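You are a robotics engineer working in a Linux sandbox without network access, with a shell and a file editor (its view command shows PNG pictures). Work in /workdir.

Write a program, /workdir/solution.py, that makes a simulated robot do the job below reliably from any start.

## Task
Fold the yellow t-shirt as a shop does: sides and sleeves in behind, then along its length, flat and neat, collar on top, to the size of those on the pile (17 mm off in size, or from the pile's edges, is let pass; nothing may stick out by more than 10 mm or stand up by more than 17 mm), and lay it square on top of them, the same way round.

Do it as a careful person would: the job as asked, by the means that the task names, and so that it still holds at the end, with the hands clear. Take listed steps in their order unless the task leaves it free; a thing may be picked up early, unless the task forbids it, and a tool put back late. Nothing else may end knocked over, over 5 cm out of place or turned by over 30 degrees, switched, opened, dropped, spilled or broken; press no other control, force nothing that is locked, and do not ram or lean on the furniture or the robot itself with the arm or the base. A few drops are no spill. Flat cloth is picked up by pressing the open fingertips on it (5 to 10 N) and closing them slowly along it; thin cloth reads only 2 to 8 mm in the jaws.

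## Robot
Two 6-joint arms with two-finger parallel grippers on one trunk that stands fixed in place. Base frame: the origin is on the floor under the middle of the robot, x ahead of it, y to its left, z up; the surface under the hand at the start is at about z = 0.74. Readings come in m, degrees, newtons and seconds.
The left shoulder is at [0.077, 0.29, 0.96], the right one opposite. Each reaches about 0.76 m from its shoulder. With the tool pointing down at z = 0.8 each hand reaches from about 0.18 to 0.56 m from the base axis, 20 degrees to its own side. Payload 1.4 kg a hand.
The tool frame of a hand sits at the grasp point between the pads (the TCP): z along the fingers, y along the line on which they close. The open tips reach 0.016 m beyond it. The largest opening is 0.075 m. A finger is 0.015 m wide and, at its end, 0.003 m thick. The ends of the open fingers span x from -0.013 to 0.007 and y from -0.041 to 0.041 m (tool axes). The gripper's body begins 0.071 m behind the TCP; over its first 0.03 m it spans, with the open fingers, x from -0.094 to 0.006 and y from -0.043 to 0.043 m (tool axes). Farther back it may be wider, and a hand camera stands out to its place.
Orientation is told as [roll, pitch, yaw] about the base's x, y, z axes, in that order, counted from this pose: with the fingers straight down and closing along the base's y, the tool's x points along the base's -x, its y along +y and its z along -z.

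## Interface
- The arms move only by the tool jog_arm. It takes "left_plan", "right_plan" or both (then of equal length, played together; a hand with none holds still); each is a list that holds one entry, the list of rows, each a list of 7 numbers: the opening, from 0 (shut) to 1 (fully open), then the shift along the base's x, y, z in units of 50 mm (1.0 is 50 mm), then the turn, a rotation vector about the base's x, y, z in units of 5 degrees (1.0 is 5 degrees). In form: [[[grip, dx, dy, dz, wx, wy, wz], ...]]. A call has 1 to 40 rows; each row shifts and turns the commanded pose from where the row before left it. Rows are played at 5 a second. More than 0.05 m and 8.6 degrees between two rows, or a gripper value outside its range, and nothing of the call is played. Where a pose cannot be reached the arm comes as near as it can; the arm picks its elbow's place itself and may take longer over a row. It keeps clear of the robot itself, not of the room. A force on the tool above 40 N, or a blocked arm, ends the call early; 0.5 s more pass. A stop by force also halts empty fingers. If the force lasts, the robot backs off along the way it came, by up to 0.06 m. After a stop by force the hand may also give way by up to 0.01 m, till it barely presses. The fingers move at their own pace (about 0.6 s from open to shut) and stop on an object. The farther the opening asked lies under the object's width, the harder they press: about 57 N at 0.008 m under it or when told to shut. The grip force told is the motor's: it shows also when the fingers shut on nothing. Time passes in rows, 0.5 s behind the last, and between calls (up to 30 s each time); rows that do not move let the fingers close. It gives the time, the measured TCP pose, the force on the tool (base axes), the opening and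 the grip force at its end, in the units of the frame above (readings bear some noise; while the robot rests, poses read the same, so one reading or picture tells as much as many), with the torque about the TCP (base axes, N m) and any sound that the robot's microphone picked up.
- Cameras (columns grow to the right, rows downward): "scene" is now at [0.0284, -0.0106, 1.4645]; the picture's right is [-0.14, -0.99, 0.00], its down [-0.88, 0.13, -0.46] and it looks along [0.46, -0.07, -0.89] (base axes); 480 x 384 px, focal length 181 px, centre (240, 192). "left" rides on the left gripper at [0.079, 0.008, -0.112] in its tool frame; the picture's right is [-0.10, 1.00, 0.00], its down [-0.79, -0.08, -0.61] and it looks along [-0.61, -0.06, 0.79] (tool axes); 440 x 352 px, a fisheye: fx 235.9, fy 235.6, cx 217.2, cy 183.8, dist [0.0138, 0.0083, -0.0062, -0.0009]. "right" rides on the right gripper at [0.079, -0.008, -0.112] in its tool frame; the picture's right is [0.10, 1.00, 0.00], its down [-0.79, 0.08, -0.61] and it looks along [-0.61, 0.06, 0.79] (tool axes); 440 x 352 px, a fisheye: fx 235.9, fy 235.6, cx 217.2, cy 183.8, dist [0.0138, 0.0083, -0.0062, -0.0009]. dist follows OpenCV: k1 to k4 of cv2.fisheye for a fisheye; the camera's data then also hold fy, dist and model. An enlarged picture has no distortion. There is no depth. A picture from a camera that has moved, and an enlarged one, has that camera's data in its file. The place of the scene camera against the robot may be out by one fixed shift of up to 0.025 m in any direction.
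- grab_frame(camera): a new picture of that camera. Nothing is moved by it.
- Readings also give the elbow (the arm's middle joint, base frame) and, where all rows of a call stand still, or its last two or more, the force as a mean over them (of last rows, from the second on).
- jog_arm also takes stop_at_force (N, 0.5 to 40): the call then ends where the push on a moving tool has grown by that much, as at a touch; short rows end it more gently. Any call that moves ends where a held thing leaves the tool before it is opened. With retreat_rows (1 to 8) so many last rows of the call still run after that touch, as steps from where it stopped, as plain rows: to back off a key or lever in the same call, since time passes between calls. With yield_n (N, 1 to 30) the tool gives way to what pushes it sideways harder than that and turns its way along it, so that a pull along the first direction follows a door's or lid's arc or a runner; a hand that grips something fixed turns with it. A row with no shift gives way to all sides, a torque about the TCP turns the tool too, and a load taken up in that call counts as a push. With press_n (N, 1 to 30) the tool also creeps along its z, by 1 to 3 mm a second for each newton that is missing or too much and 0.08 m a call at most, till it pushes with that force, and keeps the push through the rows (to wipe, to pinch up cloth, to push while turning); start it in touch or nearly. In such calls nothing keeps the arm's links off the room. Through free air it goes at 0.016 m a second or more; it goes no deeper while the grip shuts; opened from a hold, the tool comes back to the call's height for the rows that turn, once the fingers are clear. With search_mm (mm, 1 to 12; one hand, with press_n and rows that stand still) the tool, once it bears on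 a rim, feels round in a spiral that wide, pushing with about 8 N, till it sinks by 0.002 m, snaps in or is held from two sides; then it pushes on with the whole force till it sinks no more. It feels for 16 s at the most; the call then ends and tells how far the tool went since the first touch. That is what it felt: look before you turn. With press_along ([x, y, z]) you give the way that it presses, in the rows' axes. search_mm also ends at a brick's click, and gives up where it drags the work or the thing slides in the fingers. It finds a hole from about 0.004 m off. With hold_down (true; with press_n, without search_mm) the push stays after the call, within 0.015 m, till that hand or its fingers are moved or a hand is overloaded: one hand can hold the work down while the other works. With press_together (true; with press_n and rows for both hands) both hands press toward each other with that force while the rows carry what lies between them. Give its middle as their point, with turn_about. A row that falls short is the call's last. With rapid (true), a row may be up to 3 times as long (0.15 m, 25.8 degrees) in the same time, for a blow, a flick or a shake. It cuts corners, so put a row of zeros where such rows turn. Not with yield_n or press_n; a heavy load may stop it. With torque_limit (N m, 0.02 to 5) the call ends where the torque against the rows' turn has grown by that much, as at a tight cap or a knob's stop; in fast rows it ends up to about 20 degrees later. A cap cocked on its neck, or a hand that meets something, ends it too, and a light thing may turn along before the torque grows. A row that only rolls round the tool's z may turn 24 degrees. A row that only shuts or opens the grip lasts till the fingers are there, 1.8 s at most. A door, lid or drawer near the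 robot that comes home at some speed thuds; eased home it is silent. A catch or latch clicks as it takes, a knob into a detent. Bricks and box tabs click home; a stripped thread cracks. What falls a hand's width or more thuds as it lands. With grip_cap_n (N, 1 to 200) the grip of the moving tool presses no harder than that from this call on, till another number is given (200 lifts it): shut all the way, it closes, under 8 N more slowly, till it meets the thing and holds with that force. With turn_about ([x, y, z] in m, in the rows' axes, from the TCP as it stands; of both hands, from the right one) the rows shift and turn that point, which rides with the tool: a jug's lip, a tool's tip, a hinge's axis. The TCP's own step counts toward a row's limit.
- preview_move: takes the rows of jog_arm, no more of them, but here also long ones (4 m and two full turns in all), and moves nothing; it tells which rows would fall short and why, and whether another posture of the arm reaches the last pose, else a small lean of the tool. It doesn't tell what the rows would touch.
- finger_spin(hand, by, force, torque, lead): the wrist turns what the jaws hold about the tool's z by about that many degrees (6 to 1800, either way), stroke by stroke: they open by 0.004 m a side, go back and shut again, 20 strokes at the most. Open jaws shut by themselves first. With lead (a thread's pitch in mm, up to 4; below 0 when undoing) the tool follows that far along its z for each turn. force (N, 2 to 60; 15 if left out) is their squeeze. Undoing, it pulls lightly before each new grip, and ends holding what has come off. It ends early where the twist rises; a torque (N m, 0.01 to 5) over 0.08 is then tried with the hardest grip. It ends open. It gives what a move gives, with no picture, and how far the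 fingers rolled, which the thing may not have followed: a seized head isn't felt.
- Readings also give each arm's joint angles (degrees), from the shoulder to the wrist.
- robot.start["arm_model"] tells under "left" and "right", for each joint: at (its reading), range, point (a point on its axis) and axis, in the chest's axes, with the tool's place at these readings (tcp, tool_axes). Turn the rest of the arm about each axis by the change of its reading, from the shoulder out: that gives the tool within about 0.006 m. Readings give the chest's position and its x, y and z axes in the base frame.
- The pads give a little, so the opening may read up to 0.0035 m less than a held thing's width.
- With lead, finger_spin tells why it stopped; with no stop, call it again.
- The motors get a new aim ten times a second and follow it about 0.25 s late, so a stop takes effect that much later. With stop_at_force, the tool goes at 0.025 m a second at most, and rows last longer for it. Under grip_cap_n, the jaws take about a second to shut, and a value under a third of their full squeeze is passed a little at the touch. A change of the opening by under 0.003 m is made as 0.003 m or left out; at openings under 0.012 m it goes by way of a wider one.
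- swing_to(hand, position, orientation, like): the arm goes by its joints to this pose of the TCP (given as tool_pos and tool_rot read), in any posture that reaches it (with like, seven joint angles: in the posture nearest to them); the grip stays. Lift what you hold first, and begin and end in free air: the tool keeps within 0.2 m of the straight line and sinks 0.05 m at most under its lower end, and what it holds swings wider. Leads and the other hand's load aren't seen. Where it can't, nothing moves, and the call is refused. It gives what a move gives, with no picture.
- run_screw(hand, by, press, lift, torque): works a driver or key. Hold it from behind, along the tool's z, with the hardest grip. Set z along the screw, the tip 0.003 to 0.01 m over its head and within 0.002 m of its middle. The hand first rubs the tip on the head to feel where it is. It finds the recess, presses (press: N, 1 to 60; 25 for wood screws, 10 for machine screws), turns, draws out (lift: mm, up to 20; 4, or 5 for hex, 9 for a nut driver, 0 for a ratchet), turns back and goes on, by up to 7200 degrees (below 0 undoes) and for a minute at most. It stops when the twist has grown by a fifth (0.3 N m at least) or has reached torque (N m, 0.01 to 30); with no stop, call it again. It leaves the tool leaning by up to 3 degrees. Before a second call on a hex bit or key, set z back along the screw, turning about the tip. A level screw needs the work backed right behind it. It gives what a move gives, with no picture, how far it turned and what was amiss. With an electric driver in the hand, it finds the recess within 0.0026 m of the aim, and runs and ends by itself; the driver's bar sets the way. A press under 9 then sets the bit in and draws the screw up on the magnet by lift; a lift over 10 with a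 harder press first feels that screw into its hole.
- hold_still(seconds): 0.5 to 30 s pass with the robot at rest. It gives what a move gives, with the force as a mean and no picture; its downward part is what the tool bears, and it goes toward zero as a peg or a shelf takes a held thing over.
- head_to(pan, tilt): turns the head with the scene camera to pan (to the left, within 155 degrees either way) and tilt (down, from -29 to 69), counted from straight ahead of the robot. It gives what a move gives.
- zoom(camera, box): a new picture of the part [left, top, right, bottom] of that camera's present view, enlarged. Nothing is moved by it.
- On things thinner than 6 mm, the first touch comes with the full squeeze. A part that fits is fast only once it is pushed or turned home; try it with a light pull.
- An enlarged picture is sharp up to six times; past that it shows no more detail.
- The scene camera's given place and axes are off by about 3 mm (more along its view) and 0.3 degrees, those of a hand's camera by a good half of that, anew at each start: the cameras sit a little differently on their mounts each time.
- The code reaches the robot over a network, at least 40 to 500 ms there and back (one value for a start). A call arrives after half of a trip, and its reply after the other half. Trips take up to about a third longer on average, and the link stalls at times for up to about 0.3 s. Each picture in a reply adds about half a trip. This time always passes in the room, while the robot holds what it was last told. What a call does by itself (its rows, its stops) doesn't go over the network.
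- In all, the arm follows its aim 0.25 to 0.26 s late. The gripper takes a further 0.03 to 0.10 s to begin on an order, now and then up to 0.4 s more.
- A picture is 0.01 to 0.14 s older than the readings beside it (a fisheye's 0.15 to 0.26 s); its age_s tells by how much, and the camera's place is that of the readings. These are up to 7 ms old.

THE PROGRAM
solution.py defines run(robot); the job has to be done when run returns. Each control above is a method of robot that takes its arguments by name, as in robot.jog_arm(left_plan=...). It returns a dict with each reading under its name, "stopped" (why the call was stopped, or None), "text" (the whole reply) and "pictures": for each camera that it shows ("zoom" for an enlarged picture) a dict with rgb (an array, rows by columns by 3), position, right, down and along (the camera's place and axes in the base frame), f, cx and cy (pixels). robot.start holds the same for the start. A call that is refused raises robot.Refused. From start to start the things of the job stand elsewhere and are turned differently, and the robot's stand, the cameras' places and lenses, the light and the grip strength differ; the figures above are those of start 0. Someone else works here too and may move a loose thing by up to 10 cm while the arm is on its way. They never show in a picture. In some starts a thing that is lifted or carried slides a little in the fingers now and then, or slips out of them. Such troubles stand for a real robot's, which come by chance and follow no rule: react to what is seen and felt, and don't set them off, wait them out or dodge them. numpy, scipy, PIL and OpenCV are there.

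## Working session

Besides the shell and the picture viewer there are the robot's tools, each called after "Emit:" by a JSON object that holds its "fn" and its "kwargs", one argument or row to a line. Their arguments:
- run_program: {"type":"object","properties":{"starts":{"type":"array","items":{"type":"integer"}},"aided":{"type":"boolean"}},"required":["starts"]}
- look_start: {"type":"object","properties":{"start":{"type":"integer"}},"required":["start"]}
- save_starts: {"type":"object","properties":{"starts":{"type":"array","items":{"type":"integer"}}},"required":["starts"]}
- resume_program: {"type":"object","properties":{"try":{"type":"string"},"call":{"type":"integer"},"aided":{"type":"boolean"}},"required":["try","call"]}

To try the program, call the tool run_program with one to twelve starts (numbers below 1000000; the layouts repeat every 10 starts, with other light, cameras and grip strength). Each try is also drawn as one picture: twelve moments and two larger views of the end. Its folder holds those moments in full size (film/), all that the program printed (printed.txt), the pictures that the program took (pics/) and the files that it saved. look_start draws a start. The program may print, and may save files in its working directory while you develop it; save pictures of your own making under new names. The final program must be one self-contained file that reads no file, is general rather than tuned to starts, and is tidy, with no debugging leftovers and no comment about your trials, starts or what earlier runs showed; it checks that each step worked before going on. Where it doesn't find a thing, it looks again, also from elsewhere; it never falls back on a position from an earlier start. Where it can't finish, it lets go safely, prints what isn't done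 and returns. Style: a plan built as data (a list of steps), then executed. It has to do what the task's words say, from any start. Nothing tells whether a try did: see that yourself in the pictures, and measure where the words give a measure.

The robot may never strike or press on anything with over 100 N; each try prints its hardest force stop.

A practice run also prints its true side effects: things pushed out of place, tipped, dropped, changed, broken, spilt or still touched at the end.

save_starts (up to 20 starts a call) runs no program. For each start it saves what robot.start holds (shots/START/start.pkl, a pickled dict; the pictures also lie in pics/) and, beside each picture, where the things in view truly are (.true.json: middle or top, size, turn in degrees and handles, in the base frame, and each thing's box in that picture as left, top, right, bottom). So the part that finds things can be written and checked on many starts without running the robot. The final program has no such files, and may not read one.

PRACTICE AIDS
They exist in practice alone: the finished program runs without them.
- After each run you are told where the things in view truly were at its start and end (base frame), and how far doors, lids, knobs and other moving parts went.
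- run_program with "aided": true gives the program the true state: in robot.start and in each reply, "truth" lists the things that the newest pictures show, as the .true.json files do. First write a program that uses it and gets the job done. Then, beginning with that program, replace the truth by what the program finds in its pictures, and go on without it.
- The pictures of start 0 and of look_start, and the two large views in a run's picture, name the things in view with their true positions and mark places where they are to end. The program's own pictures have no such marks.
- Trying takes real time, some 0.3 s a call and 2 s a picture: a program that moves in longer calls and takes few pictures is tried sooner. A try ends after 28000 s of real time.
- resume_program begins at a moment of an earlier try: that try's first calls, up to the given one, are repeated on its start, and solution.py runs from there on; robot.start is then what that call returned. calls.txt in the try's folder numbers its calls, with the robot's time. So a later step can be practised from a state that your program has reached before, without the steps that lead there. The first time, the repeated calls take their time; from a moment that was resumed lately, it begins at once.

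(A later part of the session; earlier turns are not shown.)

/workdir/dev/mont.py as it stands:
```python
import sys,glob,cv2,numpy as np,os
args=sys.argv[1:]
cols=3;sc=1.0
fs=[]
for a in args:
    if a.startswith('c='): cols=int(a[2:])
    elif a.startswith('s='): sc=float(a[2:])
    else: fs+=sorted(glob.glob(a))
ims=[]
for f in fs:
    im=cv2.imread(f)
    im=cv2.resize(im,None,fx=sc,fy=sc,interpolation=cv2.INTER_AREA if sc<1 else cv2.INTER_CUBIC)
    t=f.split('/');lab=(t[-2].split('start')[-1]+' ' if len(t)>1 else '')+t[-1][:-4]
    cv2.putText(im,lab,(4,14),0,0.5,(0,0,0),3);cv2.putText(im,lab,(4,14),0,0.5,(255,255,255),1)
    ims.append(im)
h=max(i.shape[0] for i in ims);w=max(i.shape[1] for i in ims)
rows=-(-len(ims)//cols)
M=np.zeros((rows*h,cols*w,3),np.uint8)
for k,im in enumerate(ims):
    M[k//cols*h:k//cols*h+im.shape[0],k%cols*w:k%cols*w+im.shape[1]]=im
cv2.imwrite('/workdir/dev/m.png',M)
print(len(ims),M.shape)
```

Emit:
{"fn": "run_program", "kwargs": {
  "starts": [0,1,4,6,7,8,12,15],
  "aided": true
}}

```text
start 0: the program ran to its end; ended at 122 s after 94 calls; force stops 0; side effects: none; picture: runs/006_start0/film.png
truly, at the start (base frame, m): yellow t-shirt middle [0.549, -0.022, 0.742], its own corners (two of the hem, then the upper outer ends) [[0.32, -0.191, 0.742], [0.316, 0.142, 0.742], [0.661, 0.232, 0.743], [0.667, -0.273, 0.743]], the middle of its top edge [0.752, -0.019, 0.742], 100% lying open; folded green t-shirt middle [0.484, -0.418, 0.78], turned -74.0 degrees; folded blue t-shirt middle [0.493, -0.406, 0.759], turned -76.0 degrees; linen board middle [0.488, -0.412, 0.744], turned -75.0 degrees
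truly, at the end (base frame, m): yellow t-shirt middle [0.549, -0.022, 0.742], its own corners (two of the hem, then the upper outer ends) [[0.32, -0.191, 0.742], [0.316, 0.142, 0.742], [0.661, 0.232, 0.743], [0.667, -0.273, 0.743]], the middle of its top edge [0.752, -0.019, 0.742], 100% lying open; folded green t-shirt middle [0.484, -0.418, 0.78], turned -74.0 degrees; folded blue t-shirt middle [0.493, -0.406, 0.759], turned -76.0 degrees; linen board middle [0.488, -0.412, 0.744], turned -75.0 degrees
175.11725640296936

start 1: the program ran to its end; ended at 117 s after 94 calls; force stops 0; side effects: none; picture: runs/006_start1/film.png
truly, at the start (base frame, m): yellow t-shirt middle [0.525, 0.045, 0.742], its own corners (two of the hem, then the upper outer ends) [[0.255, -0.048, 0.742], [0.35, 0.271, 0.742], [0.707, 0.255, 0.743], [0.563, -0.229, 0.743]], the middle of its top edge [0.719, -0.012, 0.742], 100% lying open; folded green t-shirt middle [0.436, -0.368, 0.78], turned -77.0 degrees; folded blue t-shirt middle [0.447, -0.356, 0.759], turned -79.0 degrees; linen board middle [0.44, -0.363, 0.744], turned -78.0 degrees
truly, at the end (base frame, m): yellow t-shirt middle [0.525, 0.045, 0.742], its own corners (two of the hem, then the upper outer ends) [[0.255, -0.048, 0.742], [0.35, 0.271, 0.742], [0.707, 0.255, 0.743], [0.563, -0.229, 0.743]], the middle of its top edge [0.719, -0.012, 0.742], 100% lying open; folded green t-shirt middle [0.436, -0.368, 0.78], turned -77.0 degrees; folded blue t-shirt middle [0.447, -0.356, 0.759], turned -79.0 degrees; linen board middle [0.44, -0.363, 0.744], turned -78.0 degrees
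167.60087370872498

start 4: the program ran to its end; ended at 135 s after 94 calls; force stops 0; side effects: none; picture: runs/006_start4/film.png
truly, at the start (base frame, m): yellow t-shirt middle [0.497, 0.01, 0.742], its own corners (two of the hem, then the upper outer ends) [[0.29, -0.186, 0.742], [0.245, 0.144, 0.742], [0.577, 0.275, 0.743], [0.645, -0.225, 0.743]], the middle of its top edge [0.698, 0.037, 0.742], 100% lying open; folded green t-shirt middle [0.469, -0.4, 0.78], turned -98.0 degrees; folded blue t-shirt middle [0.479, -0.404, 0.759], turned -100.0 degrees
truly, at the end (base frame, m): yellow t-shirt middle [0.497, 0.01, 0.742], its own corners (two of the hem, then the upper outer ends) [[0.29, -0.186, 0.742], [0.245, 0.144, 0.742], [0.577, 0.275, 0.743], [0.645, -0.225, 0.743]], the middle of its top edge [0.698, 0.037, 0.742], 100% lying open; folded green t-shirt middle [0.469, -0.4, 0.78], turned -98.0 degrees; folded blue t-shirt middle [0.479, -0.404, 0.759], turned -100.0 degrees; linen board middle [0.475, -0.396, 0.744], turned -99.0 degrees
186.3288450241089

start 6: the program ran to its end; ended at 149 s after 94 calls; force stops 0; side effects: none; picture: runs/006_start6/film.png
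truly, at the start (base frame, m): yellow t-shirt middle [0.473, 0.041, 0.742], its own corners (two of the hem, then the upper outer ends) [[0.267, -0.157, 0.742], [0.22, 0.173, 0.742], [0.551, 0.307, 0.743], [0.622, -0.193, 0.743]], the middle of its top edge [0.674, 0.07, 0.742], 100% lying open; folded green t-shirt middle [0.513, -0.392, 0.78], turned -93.0 degrees; folded blue t-shirt middle [0.523, -0.392, 0.759], turned -96.0 degrees; linen board middle [0.519, -0.388, 0.744], turned -94.0 degrees
truly, at the end (base frame, m): yellow t-shirt middle [0.473, 0.041, 0.742], its own corners (two of the hem, then the upper outer ends) [[0.267, -0.157, 0.742], [0.22, 0.173, 0.742], [0.551, 0.307, 0.743], [0.622, -0.193, 0.743]], the middle of its top edge [0.674, 0.07, 0.742], 100% lying open; folded green t-shirt middle [0.513, -0.392, 0.78], turned -93.0 degrees; folded blue t-shirt middle [0.523, -0.392, 0.759], turned -96.0 degrees; linen board middle [0.519, -0.388, 0.744], turned -94.0 degrees
181.49016571044922

start 7: the program ran to its end; ended at 118 s after 94 calls; force stops 0; side effects: none; picture: runs/006_start7/film.png
truly, at the start (base frame, m): yellow t-shirt middle [0.481, 0.055, 0.742], its own corners (two of the hem, then the upper outer ends) [[0.239, -0.095, 0.742], [0.262, 0.237, 0.742], [0.613, 0.298, 0.743], [0.578, -0.205, 0.743]], the middle of its top edge [0.683, 0.04, 0.742], 100% lying open; folded green t-shirt middle [0.473, -0.44, 0.78], turned -120.0 degrees; folded blue t-shirt middle [0.482, -0.436, 0.759], turned -122.0 degrees; linen board middle [0.48, -0.438, 0.744], turned -121.0 degrees
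truly, at the end (base frame, m): yellow t-shirt middle [0.481, 0.055, 0.742], its own corners (two of the hem, then the upper outer ends) [[0.239, -0.095, 0.742], [0.262, 0.237, 0.742], [0.613, 0.298, 0.743], [0.578, -0.205, 0.743]], the middle of its top edge [0.683, 0.04, 0.742], 100% lying open; folded green t-shirt middle [0.473, -0.44, 0.78], turned -120.0 degrees; folded blue t-shirt middle [0.482, -0.436, 0.759], turned -122.0 degrees; linen board middle [0.48, -0.438, 0.744], turned -121.0 degrees
160.0511496067047

start 8: the program ran to its end; ended at 139 s after 94 calls; force stops 0; side effects: none; picture: runs/006_start8/film.png
truly, at the start (base frame, m): yellow t-shirt middle [0.513, 0.041, 0.742], its own corners (two of the hem, then the upper outer ends) [[0.239, -0.039, 0.742], [0.35, 0.275, 0.742], [0.705, 0.24, 0.743], [0.537, -0.235, 0.743]], the middle of its top edge [0.704, -0.027, 0.742], 100% lying open; folded green t-shirt middle [0.412, -0.434, 0.78], turned -89.0 degrees; folded blue t-shirt middle [0.422, -0.43, 0.759], turned -92.0 degrees; linen board middle [0.417, -0.429, 0.744], turned -91.0 degrees
truly, at the end (base frame, m): yellow t-shirt middle [0.513, 0.041, 0.742], its own corners (two of the hem, then the upper outer ends) [[0.239, -0.039, 0.742], [0.35, 0.275, 0.742], [0.705, 0.24, 0.743], [0.537, -0.235, 0.743]], the middle of its top edge [0.704, -0.027, 0.742], 100% lying open; folded green t-shirt middle [0.412, -0.434, 0.78], turned -89.0 degrees; folded blue t-shirt middle [0.422, -0.43, 0.759], turned -92.0 degrees; linen board middle [0.417, -0.429, 0.744], turned -91.0 degrees
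192.08951807022095

start 12: the program ran to its end; ended at 129 s after 94 calls; force stops 0; side effects: none; picture: runs/006_start12/film.png
truly, at the start (base frame, m): yellow t-shirt middle [0.525, 0.061, 0.742], its own corners (two of the hem, then the upper outer ends) [[0.25, -0.014, 0.742], [0.366, 0.298, 0.742], [0.721, 0.257, 0.743], [0.544, -0.216, 0.743]], the middle of its top edge [0.715, -0.01, 0.742], 100% lying open; folded green t-shirt middle [0.503, -0.437, 0.78], turned -70.0 degrees; folded blue t-shirt middle [0.511, -0.427, 0.759], turned -73.0 degrees; linen board middle [0.506, -0.431, 0.744], turned -71.0 degrees
truly, at the end (base frame, m): yellow t-shirt middle [0.525, 0.061, 0.742], its own corners (two of the hem, then the upper outer ends) [[0.25, -0.014, 0.742], [0.366, 0.298, 0.742], [0.721, 0.257, 0.743], [0.544, -0.216, 0.743]], the middle of its top edge [0.715, -0.01, 0.742], 100% lying open; folded green t-shirt middle [0.503, -0.437, 0.78], turned -70.0 degrees; folded blue t-shirt middle [0.511, -0.427, 0.759], turned -73.0 degrees; linen board middle [0.506, -0.431, 0.744], turned -71.0 degrees
179.3611934185028

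start 15: the program ran to its end; ended at 125 s after 94 calls; force stops 0; side effects: none; picture: runs/006_start15/film.png
truly, at the start (base frame, m): yellow t-shirt middle [0.465, 0.05, 0.742], its own corners (two of the hem, then the upper outer ends) [[0.186, -0.008, 0.742], [0.32, 0.296, 0.742], [0.671, 0.235, 0.743], [0.468, -0.227, 0.743]], the middle of its top edge [0.65, -0.031, 0.742], 100% lying open; folded green t-shirt middle [0.433, -0.383, 0.78], turned -89.0 degrees; folded blue t-shirt middle [0.443, -0.379, 0.759], turned -91.0 degrees; linen board middle [0.438, -0.378, 0.744], turned -90.0 degrees
truly, at the end (base frame, m): yellow t-shirt middle [0.465, 0.05, 0.742], its own corners (two of the hem, then the upper outer ends) [[0.186, -0.008, 0.742], [0.32, 0.296, 0.742], [0.671, 0.235, 0.743], [0.468, -0.227, 0.743]], the middle of its top edge [0.65, -0.031, 0.742], 100% lying open; folded green t-shirt middle [0.433, -0.383, 0.78], turned -89.0 degrees; folded blue t-shirt middle [0.443, -0.379, 0.759], turned -91.0 degrees; linen board middle [0.438, -0.378, 0.744], turned -90.0 degrees
175.16230368614197
```

```bash
cd /workdir; tail -n 3 runs/006*/printed.txt; ls -l --time-style=full-iso runs/006*/start.pkl runs/006*/log.pkl; python3 dev/mont.py "runs/006_start6/[0-9]*.png" c=5 s=0.7
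```

```text
==> runs/006_start0/printed.txt <==
175.11725640296936

==> runs/006_start1/printed.txt <==
167.60087370872498

==> runs/006_start12/printed.txt <==
179.3611934185028

==> runs/006_start15/printed.txt <==
175.16230368614197

==> runs/006_start4/printed.txt <==
186.3288450241089

==> runs/006_start6/printed.txt <==
181.49016571044922

==> runs/006_start7/printed.txt <==
160.0511496067047

==> runs/006_start8/printed.txt <==
192.08951807022095
-rw-r--r-- 1 agent agent 215624 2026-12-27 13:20:12.462700507 +0000 runs/006_start0/log.pkl
-rw-r--r-- 1 agent agent   4315 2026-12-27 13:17:17.349520871 +0000 runs/006_start0/start.pkl
-rw-r--r-- 1 agent agent 216646 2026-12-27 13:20:05.632947339 +0000 runs/006_start1/log.pkl
-rw-r--r-- 1 agent agent   4312 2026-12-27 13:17:18.037838785 +0000 runs/006_start1/start.pkl
-rw-r--r-- 1 agent agent 214806 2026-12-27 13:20:16.956947339 +0000 runs/006_start12/log.pkl
-rw-r--r-- 1 agent agent   4308 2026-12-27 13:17:17.600232782 +0000 runs/006_start12/start.pkl
-rw-r--r-- 1 agent agent 216646 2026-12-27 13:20:10.518192379 +0000 runs/006_start15/log.pkl
-rw-r--r-- 1 agent agent   4301 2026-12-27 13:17:15.361174801 +0000 runs/006_start15/start.pkl
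-rw-r--r-- 1 agent agent 216249 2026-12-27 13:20:23.371742267 +0000 runs/006_start4/log.pkl
-rw-r--r-- 1 agent agent   4185 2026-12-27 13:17:17.052057665 +0000 runs/006_start4/start.pkl
-rw-r--r-- 1 agent agent 215432 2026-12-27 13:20:51.732947339 +0000 runs/006_start6/log.pkl
-rw-r--r-- 1 agent agent   4315 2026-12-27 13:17:50.244947339 +0000 runs/006_start6/start.pkl
-rw-r--r-- 1 agent agent 215164 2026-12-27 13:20:30.828947339 +0000 runs/006_start7/log.pkl
-rw-r--r-- 1 agent agent   4301 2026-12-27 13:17:50.786053531 +0000 runs/006_start7/start.pkl
-rw-r--r-- 1 agent agent 215266 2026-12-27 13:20:29.336947339 +0000 runs/006_start8/log.pkl
-rw-r--r-- 1 agent agent   4305 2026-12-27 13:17:17.252736454 +0000 runs/006_start8/start.pkl
17 (1076, 1680, 3)
```

View /workdir/dev/m.png

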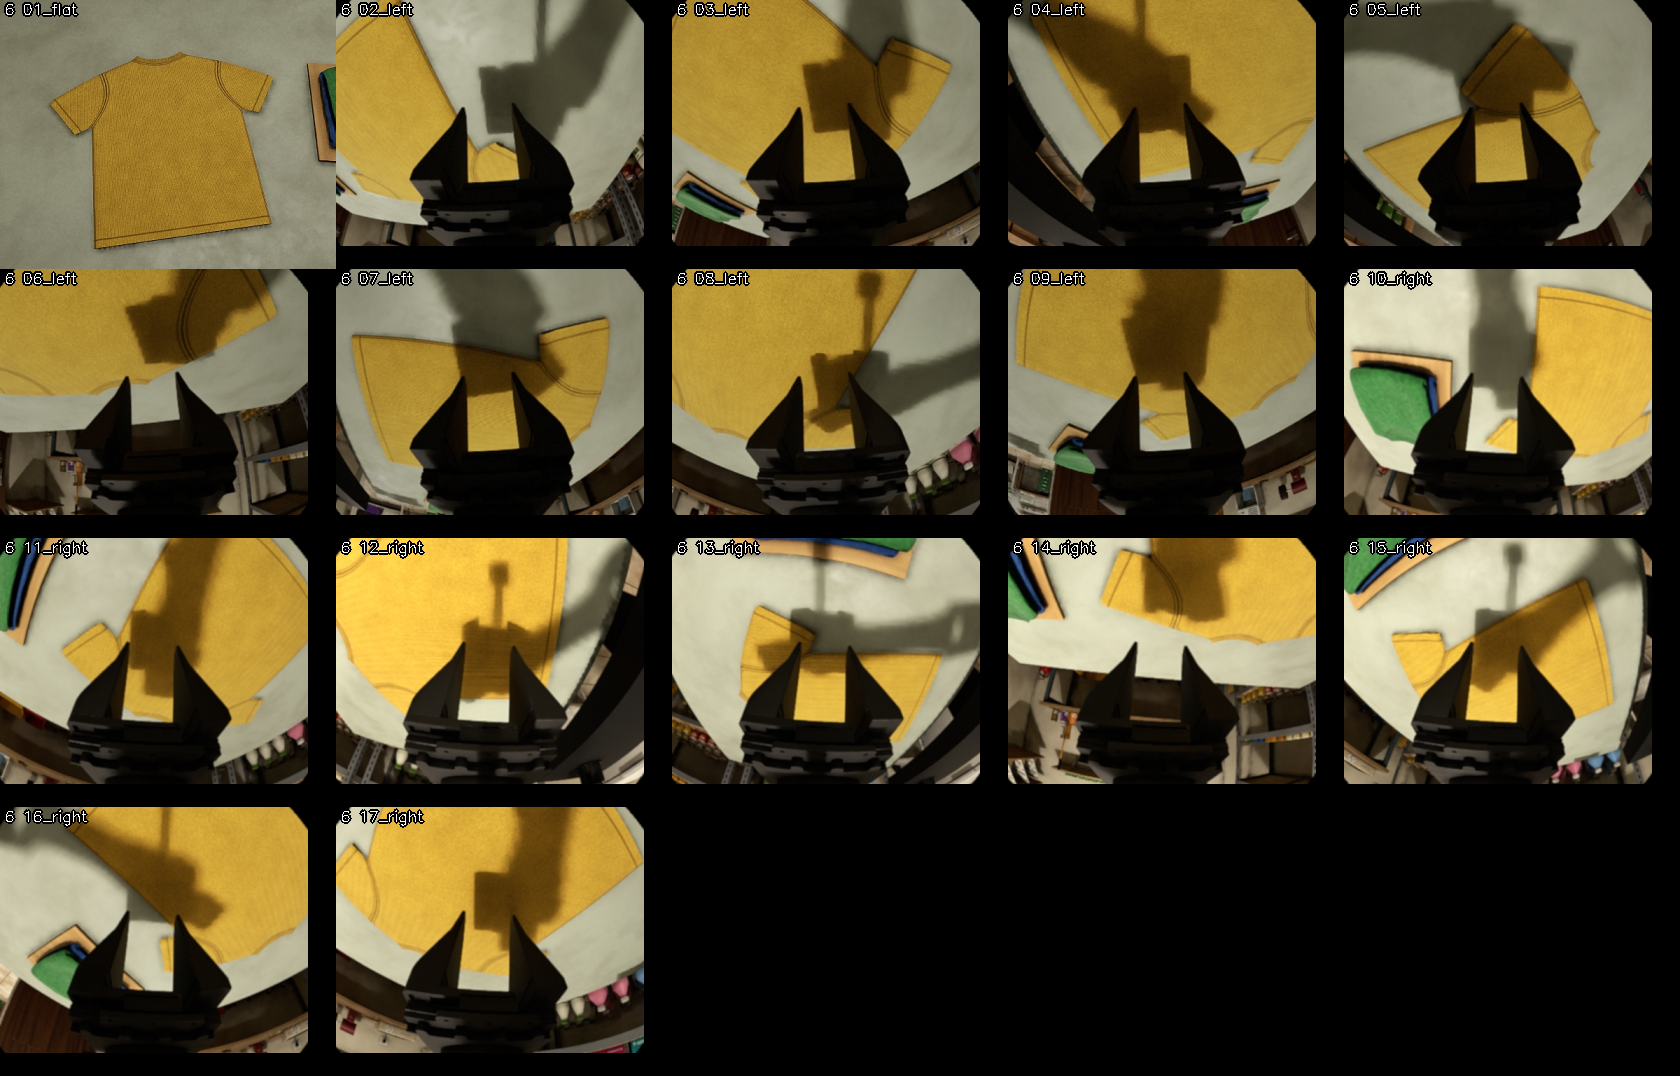

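```bash
cd /workdir; cat > dev/arm0.py <<'E'
import numpy as np
from scipy.spatial.transform import Rotation as Rot
DOWN=np.diag([-1.,1,-1])
J=[0,1,3,4,5,6]
def axrot(a,t):
    K=np.array([[0,-a[2],a[1]],[a[2],0,-a[0]],[-a[1],a[0],0]])
    return np.eye(3)+np.sin(t)*K+(1-np.cos(t))*K@K
class Arm:
    def __init__(s,start,h):
        m=start['arm_model'][h]
        s.at=np.radians(np.array(m['at'])[J]); s.rng=np.radians(np.array(m['range'])[J])
        c=np.array(start['chest position']);C=np.array(start['chest axes']).T
        s.pt=np.array(m['point'])[J]@C.T+c; s.ax=np.array(m['axis'])[J]@C.T; s.ax/=np.linalg.norm(s.ax,axis=1)[:,None]
        A=Rot.from_matrix(C@np.array(m['tool_axes']).T).as_matrix()
        s.tip=C@np.array(m['tcp'])+c+0.016*A[:,2]; s.A=A@DOWN
    def fk(s,q):
        R=np.eye(3);t=np.zeros(3);P=[];X=[]
        for i in range(6):
            P.append(R@s.pt[i]+t);X.append(R@s.ax[i])
            r=axrot(s.ax[i],q[i]-s.at[i]);t=t+R@(s.pt[i]-r@s.pt[i]);R=R@r
        p=R@s.tip+t;X=np.array(X);s.P=np.array(P)
        return p,R@s.A,np.vstack([np.cross(X,p-s.P).T,X.T])
    def ik(s,p,R,q):
        q=np.array(q)
        for i in range(60):
            p0,R0,Jm=s.fk(q)
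            e=np.r_[p-p0,Rot.from_matrix(R@R0.T).as_rotvec()]
            if np.abs(e).max()<1e-6: break
            d=Jm.T@np.linalg.solve(Jm@Jm.T+1e-5*np.eye(6),e)
            q=np.clip(q+d*min(1,0.3/np.abs(d).max()),s.rng[:,0],s.rng[:,1])
        return q,np.abs(e).max()
E
cat > dev/an1.py <<'E'
import sys;sys.path.insert(0,'/workdir/dev')
from arm0 import *
import pickle,glob
np.set_printoptions(precision=2,suppress=True,linewidth=200)
for d in sorted(glob.glob('runs/006*')):
    st=pickle.load(open(d+'/start.pkl','rb'));L=pickle.load(open(d+'/log.pkl','rb'))
    for h in('left','right'):
        a=Arm(st,h);q=a.at.copy();rows=[];fe=[]
        for tag,T,r in L:
            if h not in T: continue
            qs=[q]
            for p,R,g in T[h]:
                q,e=a.ik(p,R,q);qs.append(q)
            qm=np.radians(np.array(r[h+'_joint angles'])[J])
            p,R,Jm=a.fk(qm)
            fe.append(p+R@[0,0,0.016]-r[h+'_tool_pos'])
            if tag!='touch' and e<1e-4: rows.append((np.degrees(qs[-1]-qs[max(0,len(qs)-3)]),np.degrees(qm-q)))
            if d.endswith('start0') and h=='left': print(tag,np.degrees(qs[-1]-qs[max(0,len(qs)-3)]),np.degrees(qm-q),r[h+'_ft_force'],np.round(p,4))
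        D=np.array([r[0] for r in rows]);E=np.array([r[1] for r in rows])
        print(d,h,'pos',np.array([np.median(E[D[:,j]>1.5,j]) for j in range(6)]),'neg',np.array([np.median(E[D[:,j]<-1.5,j]) for j in range(6)]),'fk',np.abs(fe).max(0)*1000)
E
python3 dev/an1.py 2>&1 | grep -v -i warn
```

```text
  return _methods._mean(a, axis=axis, dtype=dtype,
  ret = ret.dtype.type(ret / rcount)
park [-10.97   5.14  -2.78  -2.24  -0.01 -10.93] [-0.28 -1.2   1.36  0.54  0.7  -0.06] [-6.6, -4.4, -2.3] [0.26 0.46 0.9 ]
hi [12.22  6.27 -7.77  1.5  -0.   12.22] [-0.26 -1.14  1.48 -0.93  0.1  -0.43] [-3.4, 1.4, -1.5] [0.35 0.25 0.9 ]
lo [  0.     6.74   7.48 -14.22   0.    -0.  ] [-0.06 -1.57  0.65  0.23  0.1  -0.13] [0.7, 0.4, 2.1] [0.35 0.25 0.81]
hi [  4.38  12.13 -29.49  17.37   0.    -7.62] [-0.22 -0.96  0.99 -0.43 -0.1   0.5 ] [-10.9, 5.1, -2.9] [0.45 0.15 0.9 ]
lo [ -0.     3.43   9.3  -12.74  -0.     0.  ] [-0.12 -0.85 -0.82  0.87 -0.1   0.4 ] [4.6, -1.6, 1.4] [0.45 0.15 0.81]
hi [ 6.05 -3.   -0.95  3.95  0.   -8.95] [-0.2   1.36  0.24 -0.3  -0.2   0.42] [1.2, 0.0, -4.2] [0.35 0.05 0.89]
lo [ -0.     5.     7.78 -12.78  -0.     0.  ] [ 0.2  -0.53 -0.98  0.9  -0.3   0.62] [-1.6, 2.7, 1.7] [0.35 0.05 0.81]
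hi [ -8.77   5.91 -16.38  10.47   0.    -8.77] [ 0.2  -0.2  -1.57  1.27  0.19  0.73] [-6.2, 0.8, -2.7] [0.5  0.25 0.91]
lo [ -0.     3.89   8.74 -12.63  -0.     0.  ] [ 0.2  -1.33 -0.77  1.3   0.09  0.43] [-6.4, 1.7, 1.1] [0.5  0.25 0.81]
hi [ 1.72 -0.37 -2.47  0.25  4.37 16.08] [-0.36  0.51  1.36  0.21 -0.84 -0.12] [2.2, -0.7, -2.4] [0.54 0.15 0.89]
lo [  0.     4.22   8.25 -12.48   0.     0.  ] [-0.26 -1.49 -0.08  0.64 -0.84 -0.12] [2.2, 0.1, 2.0] [0.55 0.15 0.81]
hi [  1.51  -4.08   1.67   8.19   0.41 -11.63] [-0.21  0.78 -0.58 -0.11  0.2   0.21] [8.5, -2.6, 1.0] [0.4 0.2 0.9]
lo [ -0.     5.61   7.52 -13.14  -0.     0.  ] [-0.21 -1.55 -0.03  0.98  0.1   0.21] [1.7, 0.4, 2.1] [0.4  0.2  0.81]
hi [-0.03 -2.11 -0.35  2.46  0.   15.35] [ 0.13  0.92  0.4  -0.22 -0.   -0.55] [-1.4, 0.4, -2.8] [0.4  0.15 0.89]
lo [  0.     5.48   7.56 -13.04   0.    -0.  ] [ 0.33 -1.32  0.16  0.46 -0.   -0.25] [0.9, 0.2, 2.3] [0.4  0.15 0.81]
hi [  3.24   4.49 -12.03   5.93  -0.6  -11.32] [-0.23 -1.25  1.01 -0.56  0.23  0.29] [-9.9, 8.8, -4.4] [0.42 0.   0.91]
lo [ -0.     2.94  10.06 -12.99  -0.    -0.  ] [ 0.07 -1.19 -0.15  0.24  0.33  0.39] [0.2, 0.8, 2.6] [ 0.42 -0.    0.81]
park [-14.57   2.59  -6.92   5.52   1.02  -8.44] [ 0.12 -1.14  0.32  0.22 -0.4   0.44] [-5.9, -5.0, -3.0] [0.27 0.46 0.92]
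hi [ 7.23  8.65  0.17 -8.82 -0.    7.23] [ 0.14 -0.78 -0.85  0.93 -0.3  -0.03] [-3.0, 0.0, 2.6] [0.33 0.42 0.86]
lo [ -0.     7.95   4.53 -12.49  -0.    -0.  ] [ 0.04 -1.75  0.01  1.04 -0.4  -0.13] [0.4, 0.1, 3.0] [0.33 0.42 0.77]
touch [0. 0. 0. 0. 0. 0.] [ 0.04 -1.27 -0.18  1.15 -0.4  -0.13] [0.0, 0.4, 2.7] [0.33 0.42 0.76]
touch [0. 0. 0. 0. 0. 0.] [ 0.04 -1.12 -0.43  1.24 -0.4  -0.13] [-0.5, 0.5, 0.9] [0.33 0.42 0.76]
touch [0. 0. 0. 0. 0. 0.] [-0.06 -1.18 -0.45  1.13 -0.4  -0.13] [-0.1, 1.2, 1.9] [0.33 0.42 0.75]
touch [0. 0. 0. 0. 0. 0.] [-0.16 -1.27 -0.33  1.1  -0.4  -0.13] [0.2, 0.5, 2.3] [0.33 0.42 0.74]
touch [0. 0. 0. 0. 0. 0.] [-0.16 -1.57 -0.49  1.46 -0.4  -0.13] [0.6, -0.9, 6.3] [0.33 0.42 0.74]
touch [0. 0. 0. 0. 0. 0.] [-0.06 -2.59 -0.61  2.61 -0.4  -0.13] [-0.7, -0.7, 8.3] [0.33 0.42 0.74]
touch [0. 0. 0. 0. 0. 0.] [ 0.04 -3.53 -0.6   3.64 -0.1  -0.03] [-0.5, -0.5, 12.5] [0.33 0.42 0.74]
hi [ 0.  -7.5 -6.5 14.   0.   0. ] [ 0.04  0.22  0.55  0.13 -0.1   0.07] [-1.0, -1.1, -4.2] [0.33 0.42 0.85]
hi [  1.13  22.85 -41.7   18.86  -0.     1.13] [-0.44 -0.84 -0.    0.15 -0.2  -0.51] [-13.7, -3.7, -1.7] [0.5  0.45 0.86]
lo [ -0.     2.78   8.31 -11.1   -0.     0.  ] [-0.44 -0.87 -0.72  0.58 -0.2  -0.61] [-5.7, -2.0, 2.8] [0.5  0.45 0.77]
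touch [0. 0. 0. 0. 0. 0.] [-0.44 -0.84 -0.78  0.71 -0.2  -0.51] [3.9, 1.5, 1.4] [0.5  0.45 0.76]
touch [0. 0. 0. 0. 0. 0.] [-0.24 -0.94 -0.68  0.82 -0.2  -0.41] [0.4, 1.0, 2.1] [0.5  0.45 0.76]
touch [0. 0. 0. 0. 0. 0.] [-0.24 -1.27 -0.33  0.7  -0.2  -0.41] [-0.3, 1.1, 2.7] [0.5  0.45 0.75]
touch [0. 0. 0. 0. 0. 0.] [-0.24 -1.53  0.18  0.55 -0.2  -0.41] [0.9, 0.3, 2.5] [0.5  0.45 0.75]
touch [0. 0. 0. 0. 0. 0.] [-0.24 -1.22 -0.07  0.98 -0.2  -0.41] [0.4, 0.7, 2.4] [0.5  0.45 0.74]
touch [0. 0. 0. 0. 0. 0.] [-0.24 -1.83 -0.16  1.69 -0.1  -0.31] [0.5, 1.3, 4.5] [0.5  0.45 0.74]
touch [0. 0. 0. 0. 0. 0.] [-0.24 -2.36 -0.4   2.46 -0.1  -0.31] [-6.5, -1.9, 6.5] [0.5  0.45 0.74]
hi [  0.    -0.44 -14.18  14.62   0.    -0.  ] [-0.14  2.36 -1.2   0.85 -0.1  -0.21] [-6.8, -3.0, -3.0] [0.5  0.45 0.84]
hi [ -0.17  -9.93  13.09  -3.16   0.   -15.73] [-0.05  0.89 -0.74  0.65 -0.11  0.48] [7.6, 2.6, -0.9] [0.33 0.42 0.85]
lo [ -0.     9.1    4.79 -13.89  -0.    -0.  ] [-0.25 -1.13 -0.48  1.11 -0.01  0.08] [-0.8, 0.5, 2.8] [0.33 0.42 0.77]
touch [0. 0. 0. 0. 0. 0.] [-0.25 -0.99 -0.68  1.37 -0.01 -0.02] [0.2, 0.8, 1.7] [0.33 0.42 0.76]
touch [0. 0. 0. 0. 0. 0.] [-0.35 -1.18 -0.65  1.63 -0.01 -0.02] [0.5, 0.0, 2.9] [0.33 0.42 0.76]
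touch [0. 0. 0. 0. 0. 0.] [-0.25 -1.09 -0.58  1.47 -0.01 -0.02] [1.0, 0.4, 2.0] [0.33 0.42 0.75]
touch [0. 0. 0. 0. 0. 0.] [-0.15 -1.02 -0.48  1.3  -0.01 -0.02] [0.2, 0.2, 1.7] [0.33 0.42 0.74]
touch [0. 0. 0. 0. 0. 0.] [-0.25 -1.68 -0.45  1.93 -0.01 -0.02] [0.6, -1.0, 6.0] [0.33 0.42 0.74]
touch [0. 0. 0. 0. 0. 0.] [-0.25 -2.76 -0.58  3.13 -0.01 -0.02] [-2.3, -1.0, 11.8] [0.33 0.42 0.74]
touch [0. 0. 0. 0. 0. 0.] [-0.15 -3.65 -0.88  4.53  0.49  0.28] [-4.5, -2.3, 19.2] [0.33 0.42 0.74]
hi [ 0.   -8.54 -6.8  15.34  0.    0.  ] [-0.15  0.09  1.46 -0.35  0.39 -0.02] [-0.5, -0.6, -4.6] [0.32 0.42 0.84]
runs/006_start0 left pos [-0.22 -1.14 -0.48 -0.11 -0.84 -0.28] neg [0.12 0.84 0.99 0.76  nan 0.43] fk [0.79 1.03 0.59]
runs/006_start0 right pos [-0.01 -0.26 -0.52 -0.77 -0.42 -0.17] neg [-0.41  1.13  0.1   0.22   nan  0.69] fk [0.67 0.81 0.79]
runs/006_start1 left pos [-0.33 -1.06 -0.02 -0.34 -0.54 -0.68] neg [0.14 0.57 0.53 0.71  nan 0.38] fk [0.75 0.96 0.73]
runs/006_start1 right pos [-0.34 -0.54 -0.34 -1.22 -0.73 -0.32] neg [-0.16  1.19  0.71  0.18   nan  0.32] fk [0.82 0.81 0.48]
runs/006_start12 left pos [-0.29 -0.86 -0.49 -0.07 -0.64 -0.64] neg [0.02 0.75 0.35 0.77  nan 0.26] fk [0.62 0.79 0.51]
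runs/006_start12 right pos [-0.37 -0.43 -0.58 -0.63 -0.63 -0.33] neg [-0.13  1.08  0.38  0.43   nan  0.69] fk [0.66 0.52 0.74]
runs/006_start15 left pos [-0.29 -0.79 -0.56 -0.61 -0.83 -0.63] neg [0.16 0.8  0.86 0.9   nan 0.36] fk [0.66 0.68 0.74]
runs/006_start15 right pos [-0.18 -1.05 -0.41 -0.99 -0.33 -0.28] neg [-0.02  1.21  1.18  0.22   nan  0.16] fk [0.49 0.58 0.75]
runs/006_start4 left pos [-0.23 -0.89 -0.48 -0.34 -0.73 -0.41] neg [0.12 0.65 0.64 0.58  nan 0.49] fk [0.77 0.83 0.52]
runs/006_start4 right pos [-0.3  -0.67 -0.19 -0.65 -0.52 -0.56] neg [0.22 0.89 0.65 0.57  nan 0.47] fk [0.42 0.62 0.79]
runs/006_start6 left pos [-0.21 -0.77 -0.34 -0.24 -0.74 -0.52] neg [0.09 0.74 0.38 0.96  nan 0.27] fk [0.6  0.67 0.93]
runs/006_start6 right pos [-0.21 -0.84 -0.28 -0.54 -0.63 -0.59] neg [-0.05  1.    0.35  0.42   nan  0.31] fk [0.88 0.4  0.45]
runs/006_start7 left pos [-0.22 -0.9  -0.54 -0.25 -0.63 -0.37] neg [0.11 0.6  0.72 0.67  nan 0.52] fk [0.65 0.61 0.54]
runs/006_start7 right pos [-0.17 -0.72 -0.5  -0.48 -0.83 -0.38] neg [0.08 1.34 1.17 0.45  nan 0.32] fk [0.6  0.51 0.54]
runs/006_start8 left pos [-0.25 -1.07 -0.19 -0.28 -0.64 -0.64] neg [-0.05  0.58  0.62  0.64   nan  0.34] fk [0.7  0.69 0.81]
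runs/006_start8 right pos [-0.13 -0.78 -0.55 -0.73 -0.52 -0.45] neg [0.46 1.02 1.05 0.46  nan 0.46] fk [0.56 0.73 0.6 ]
```

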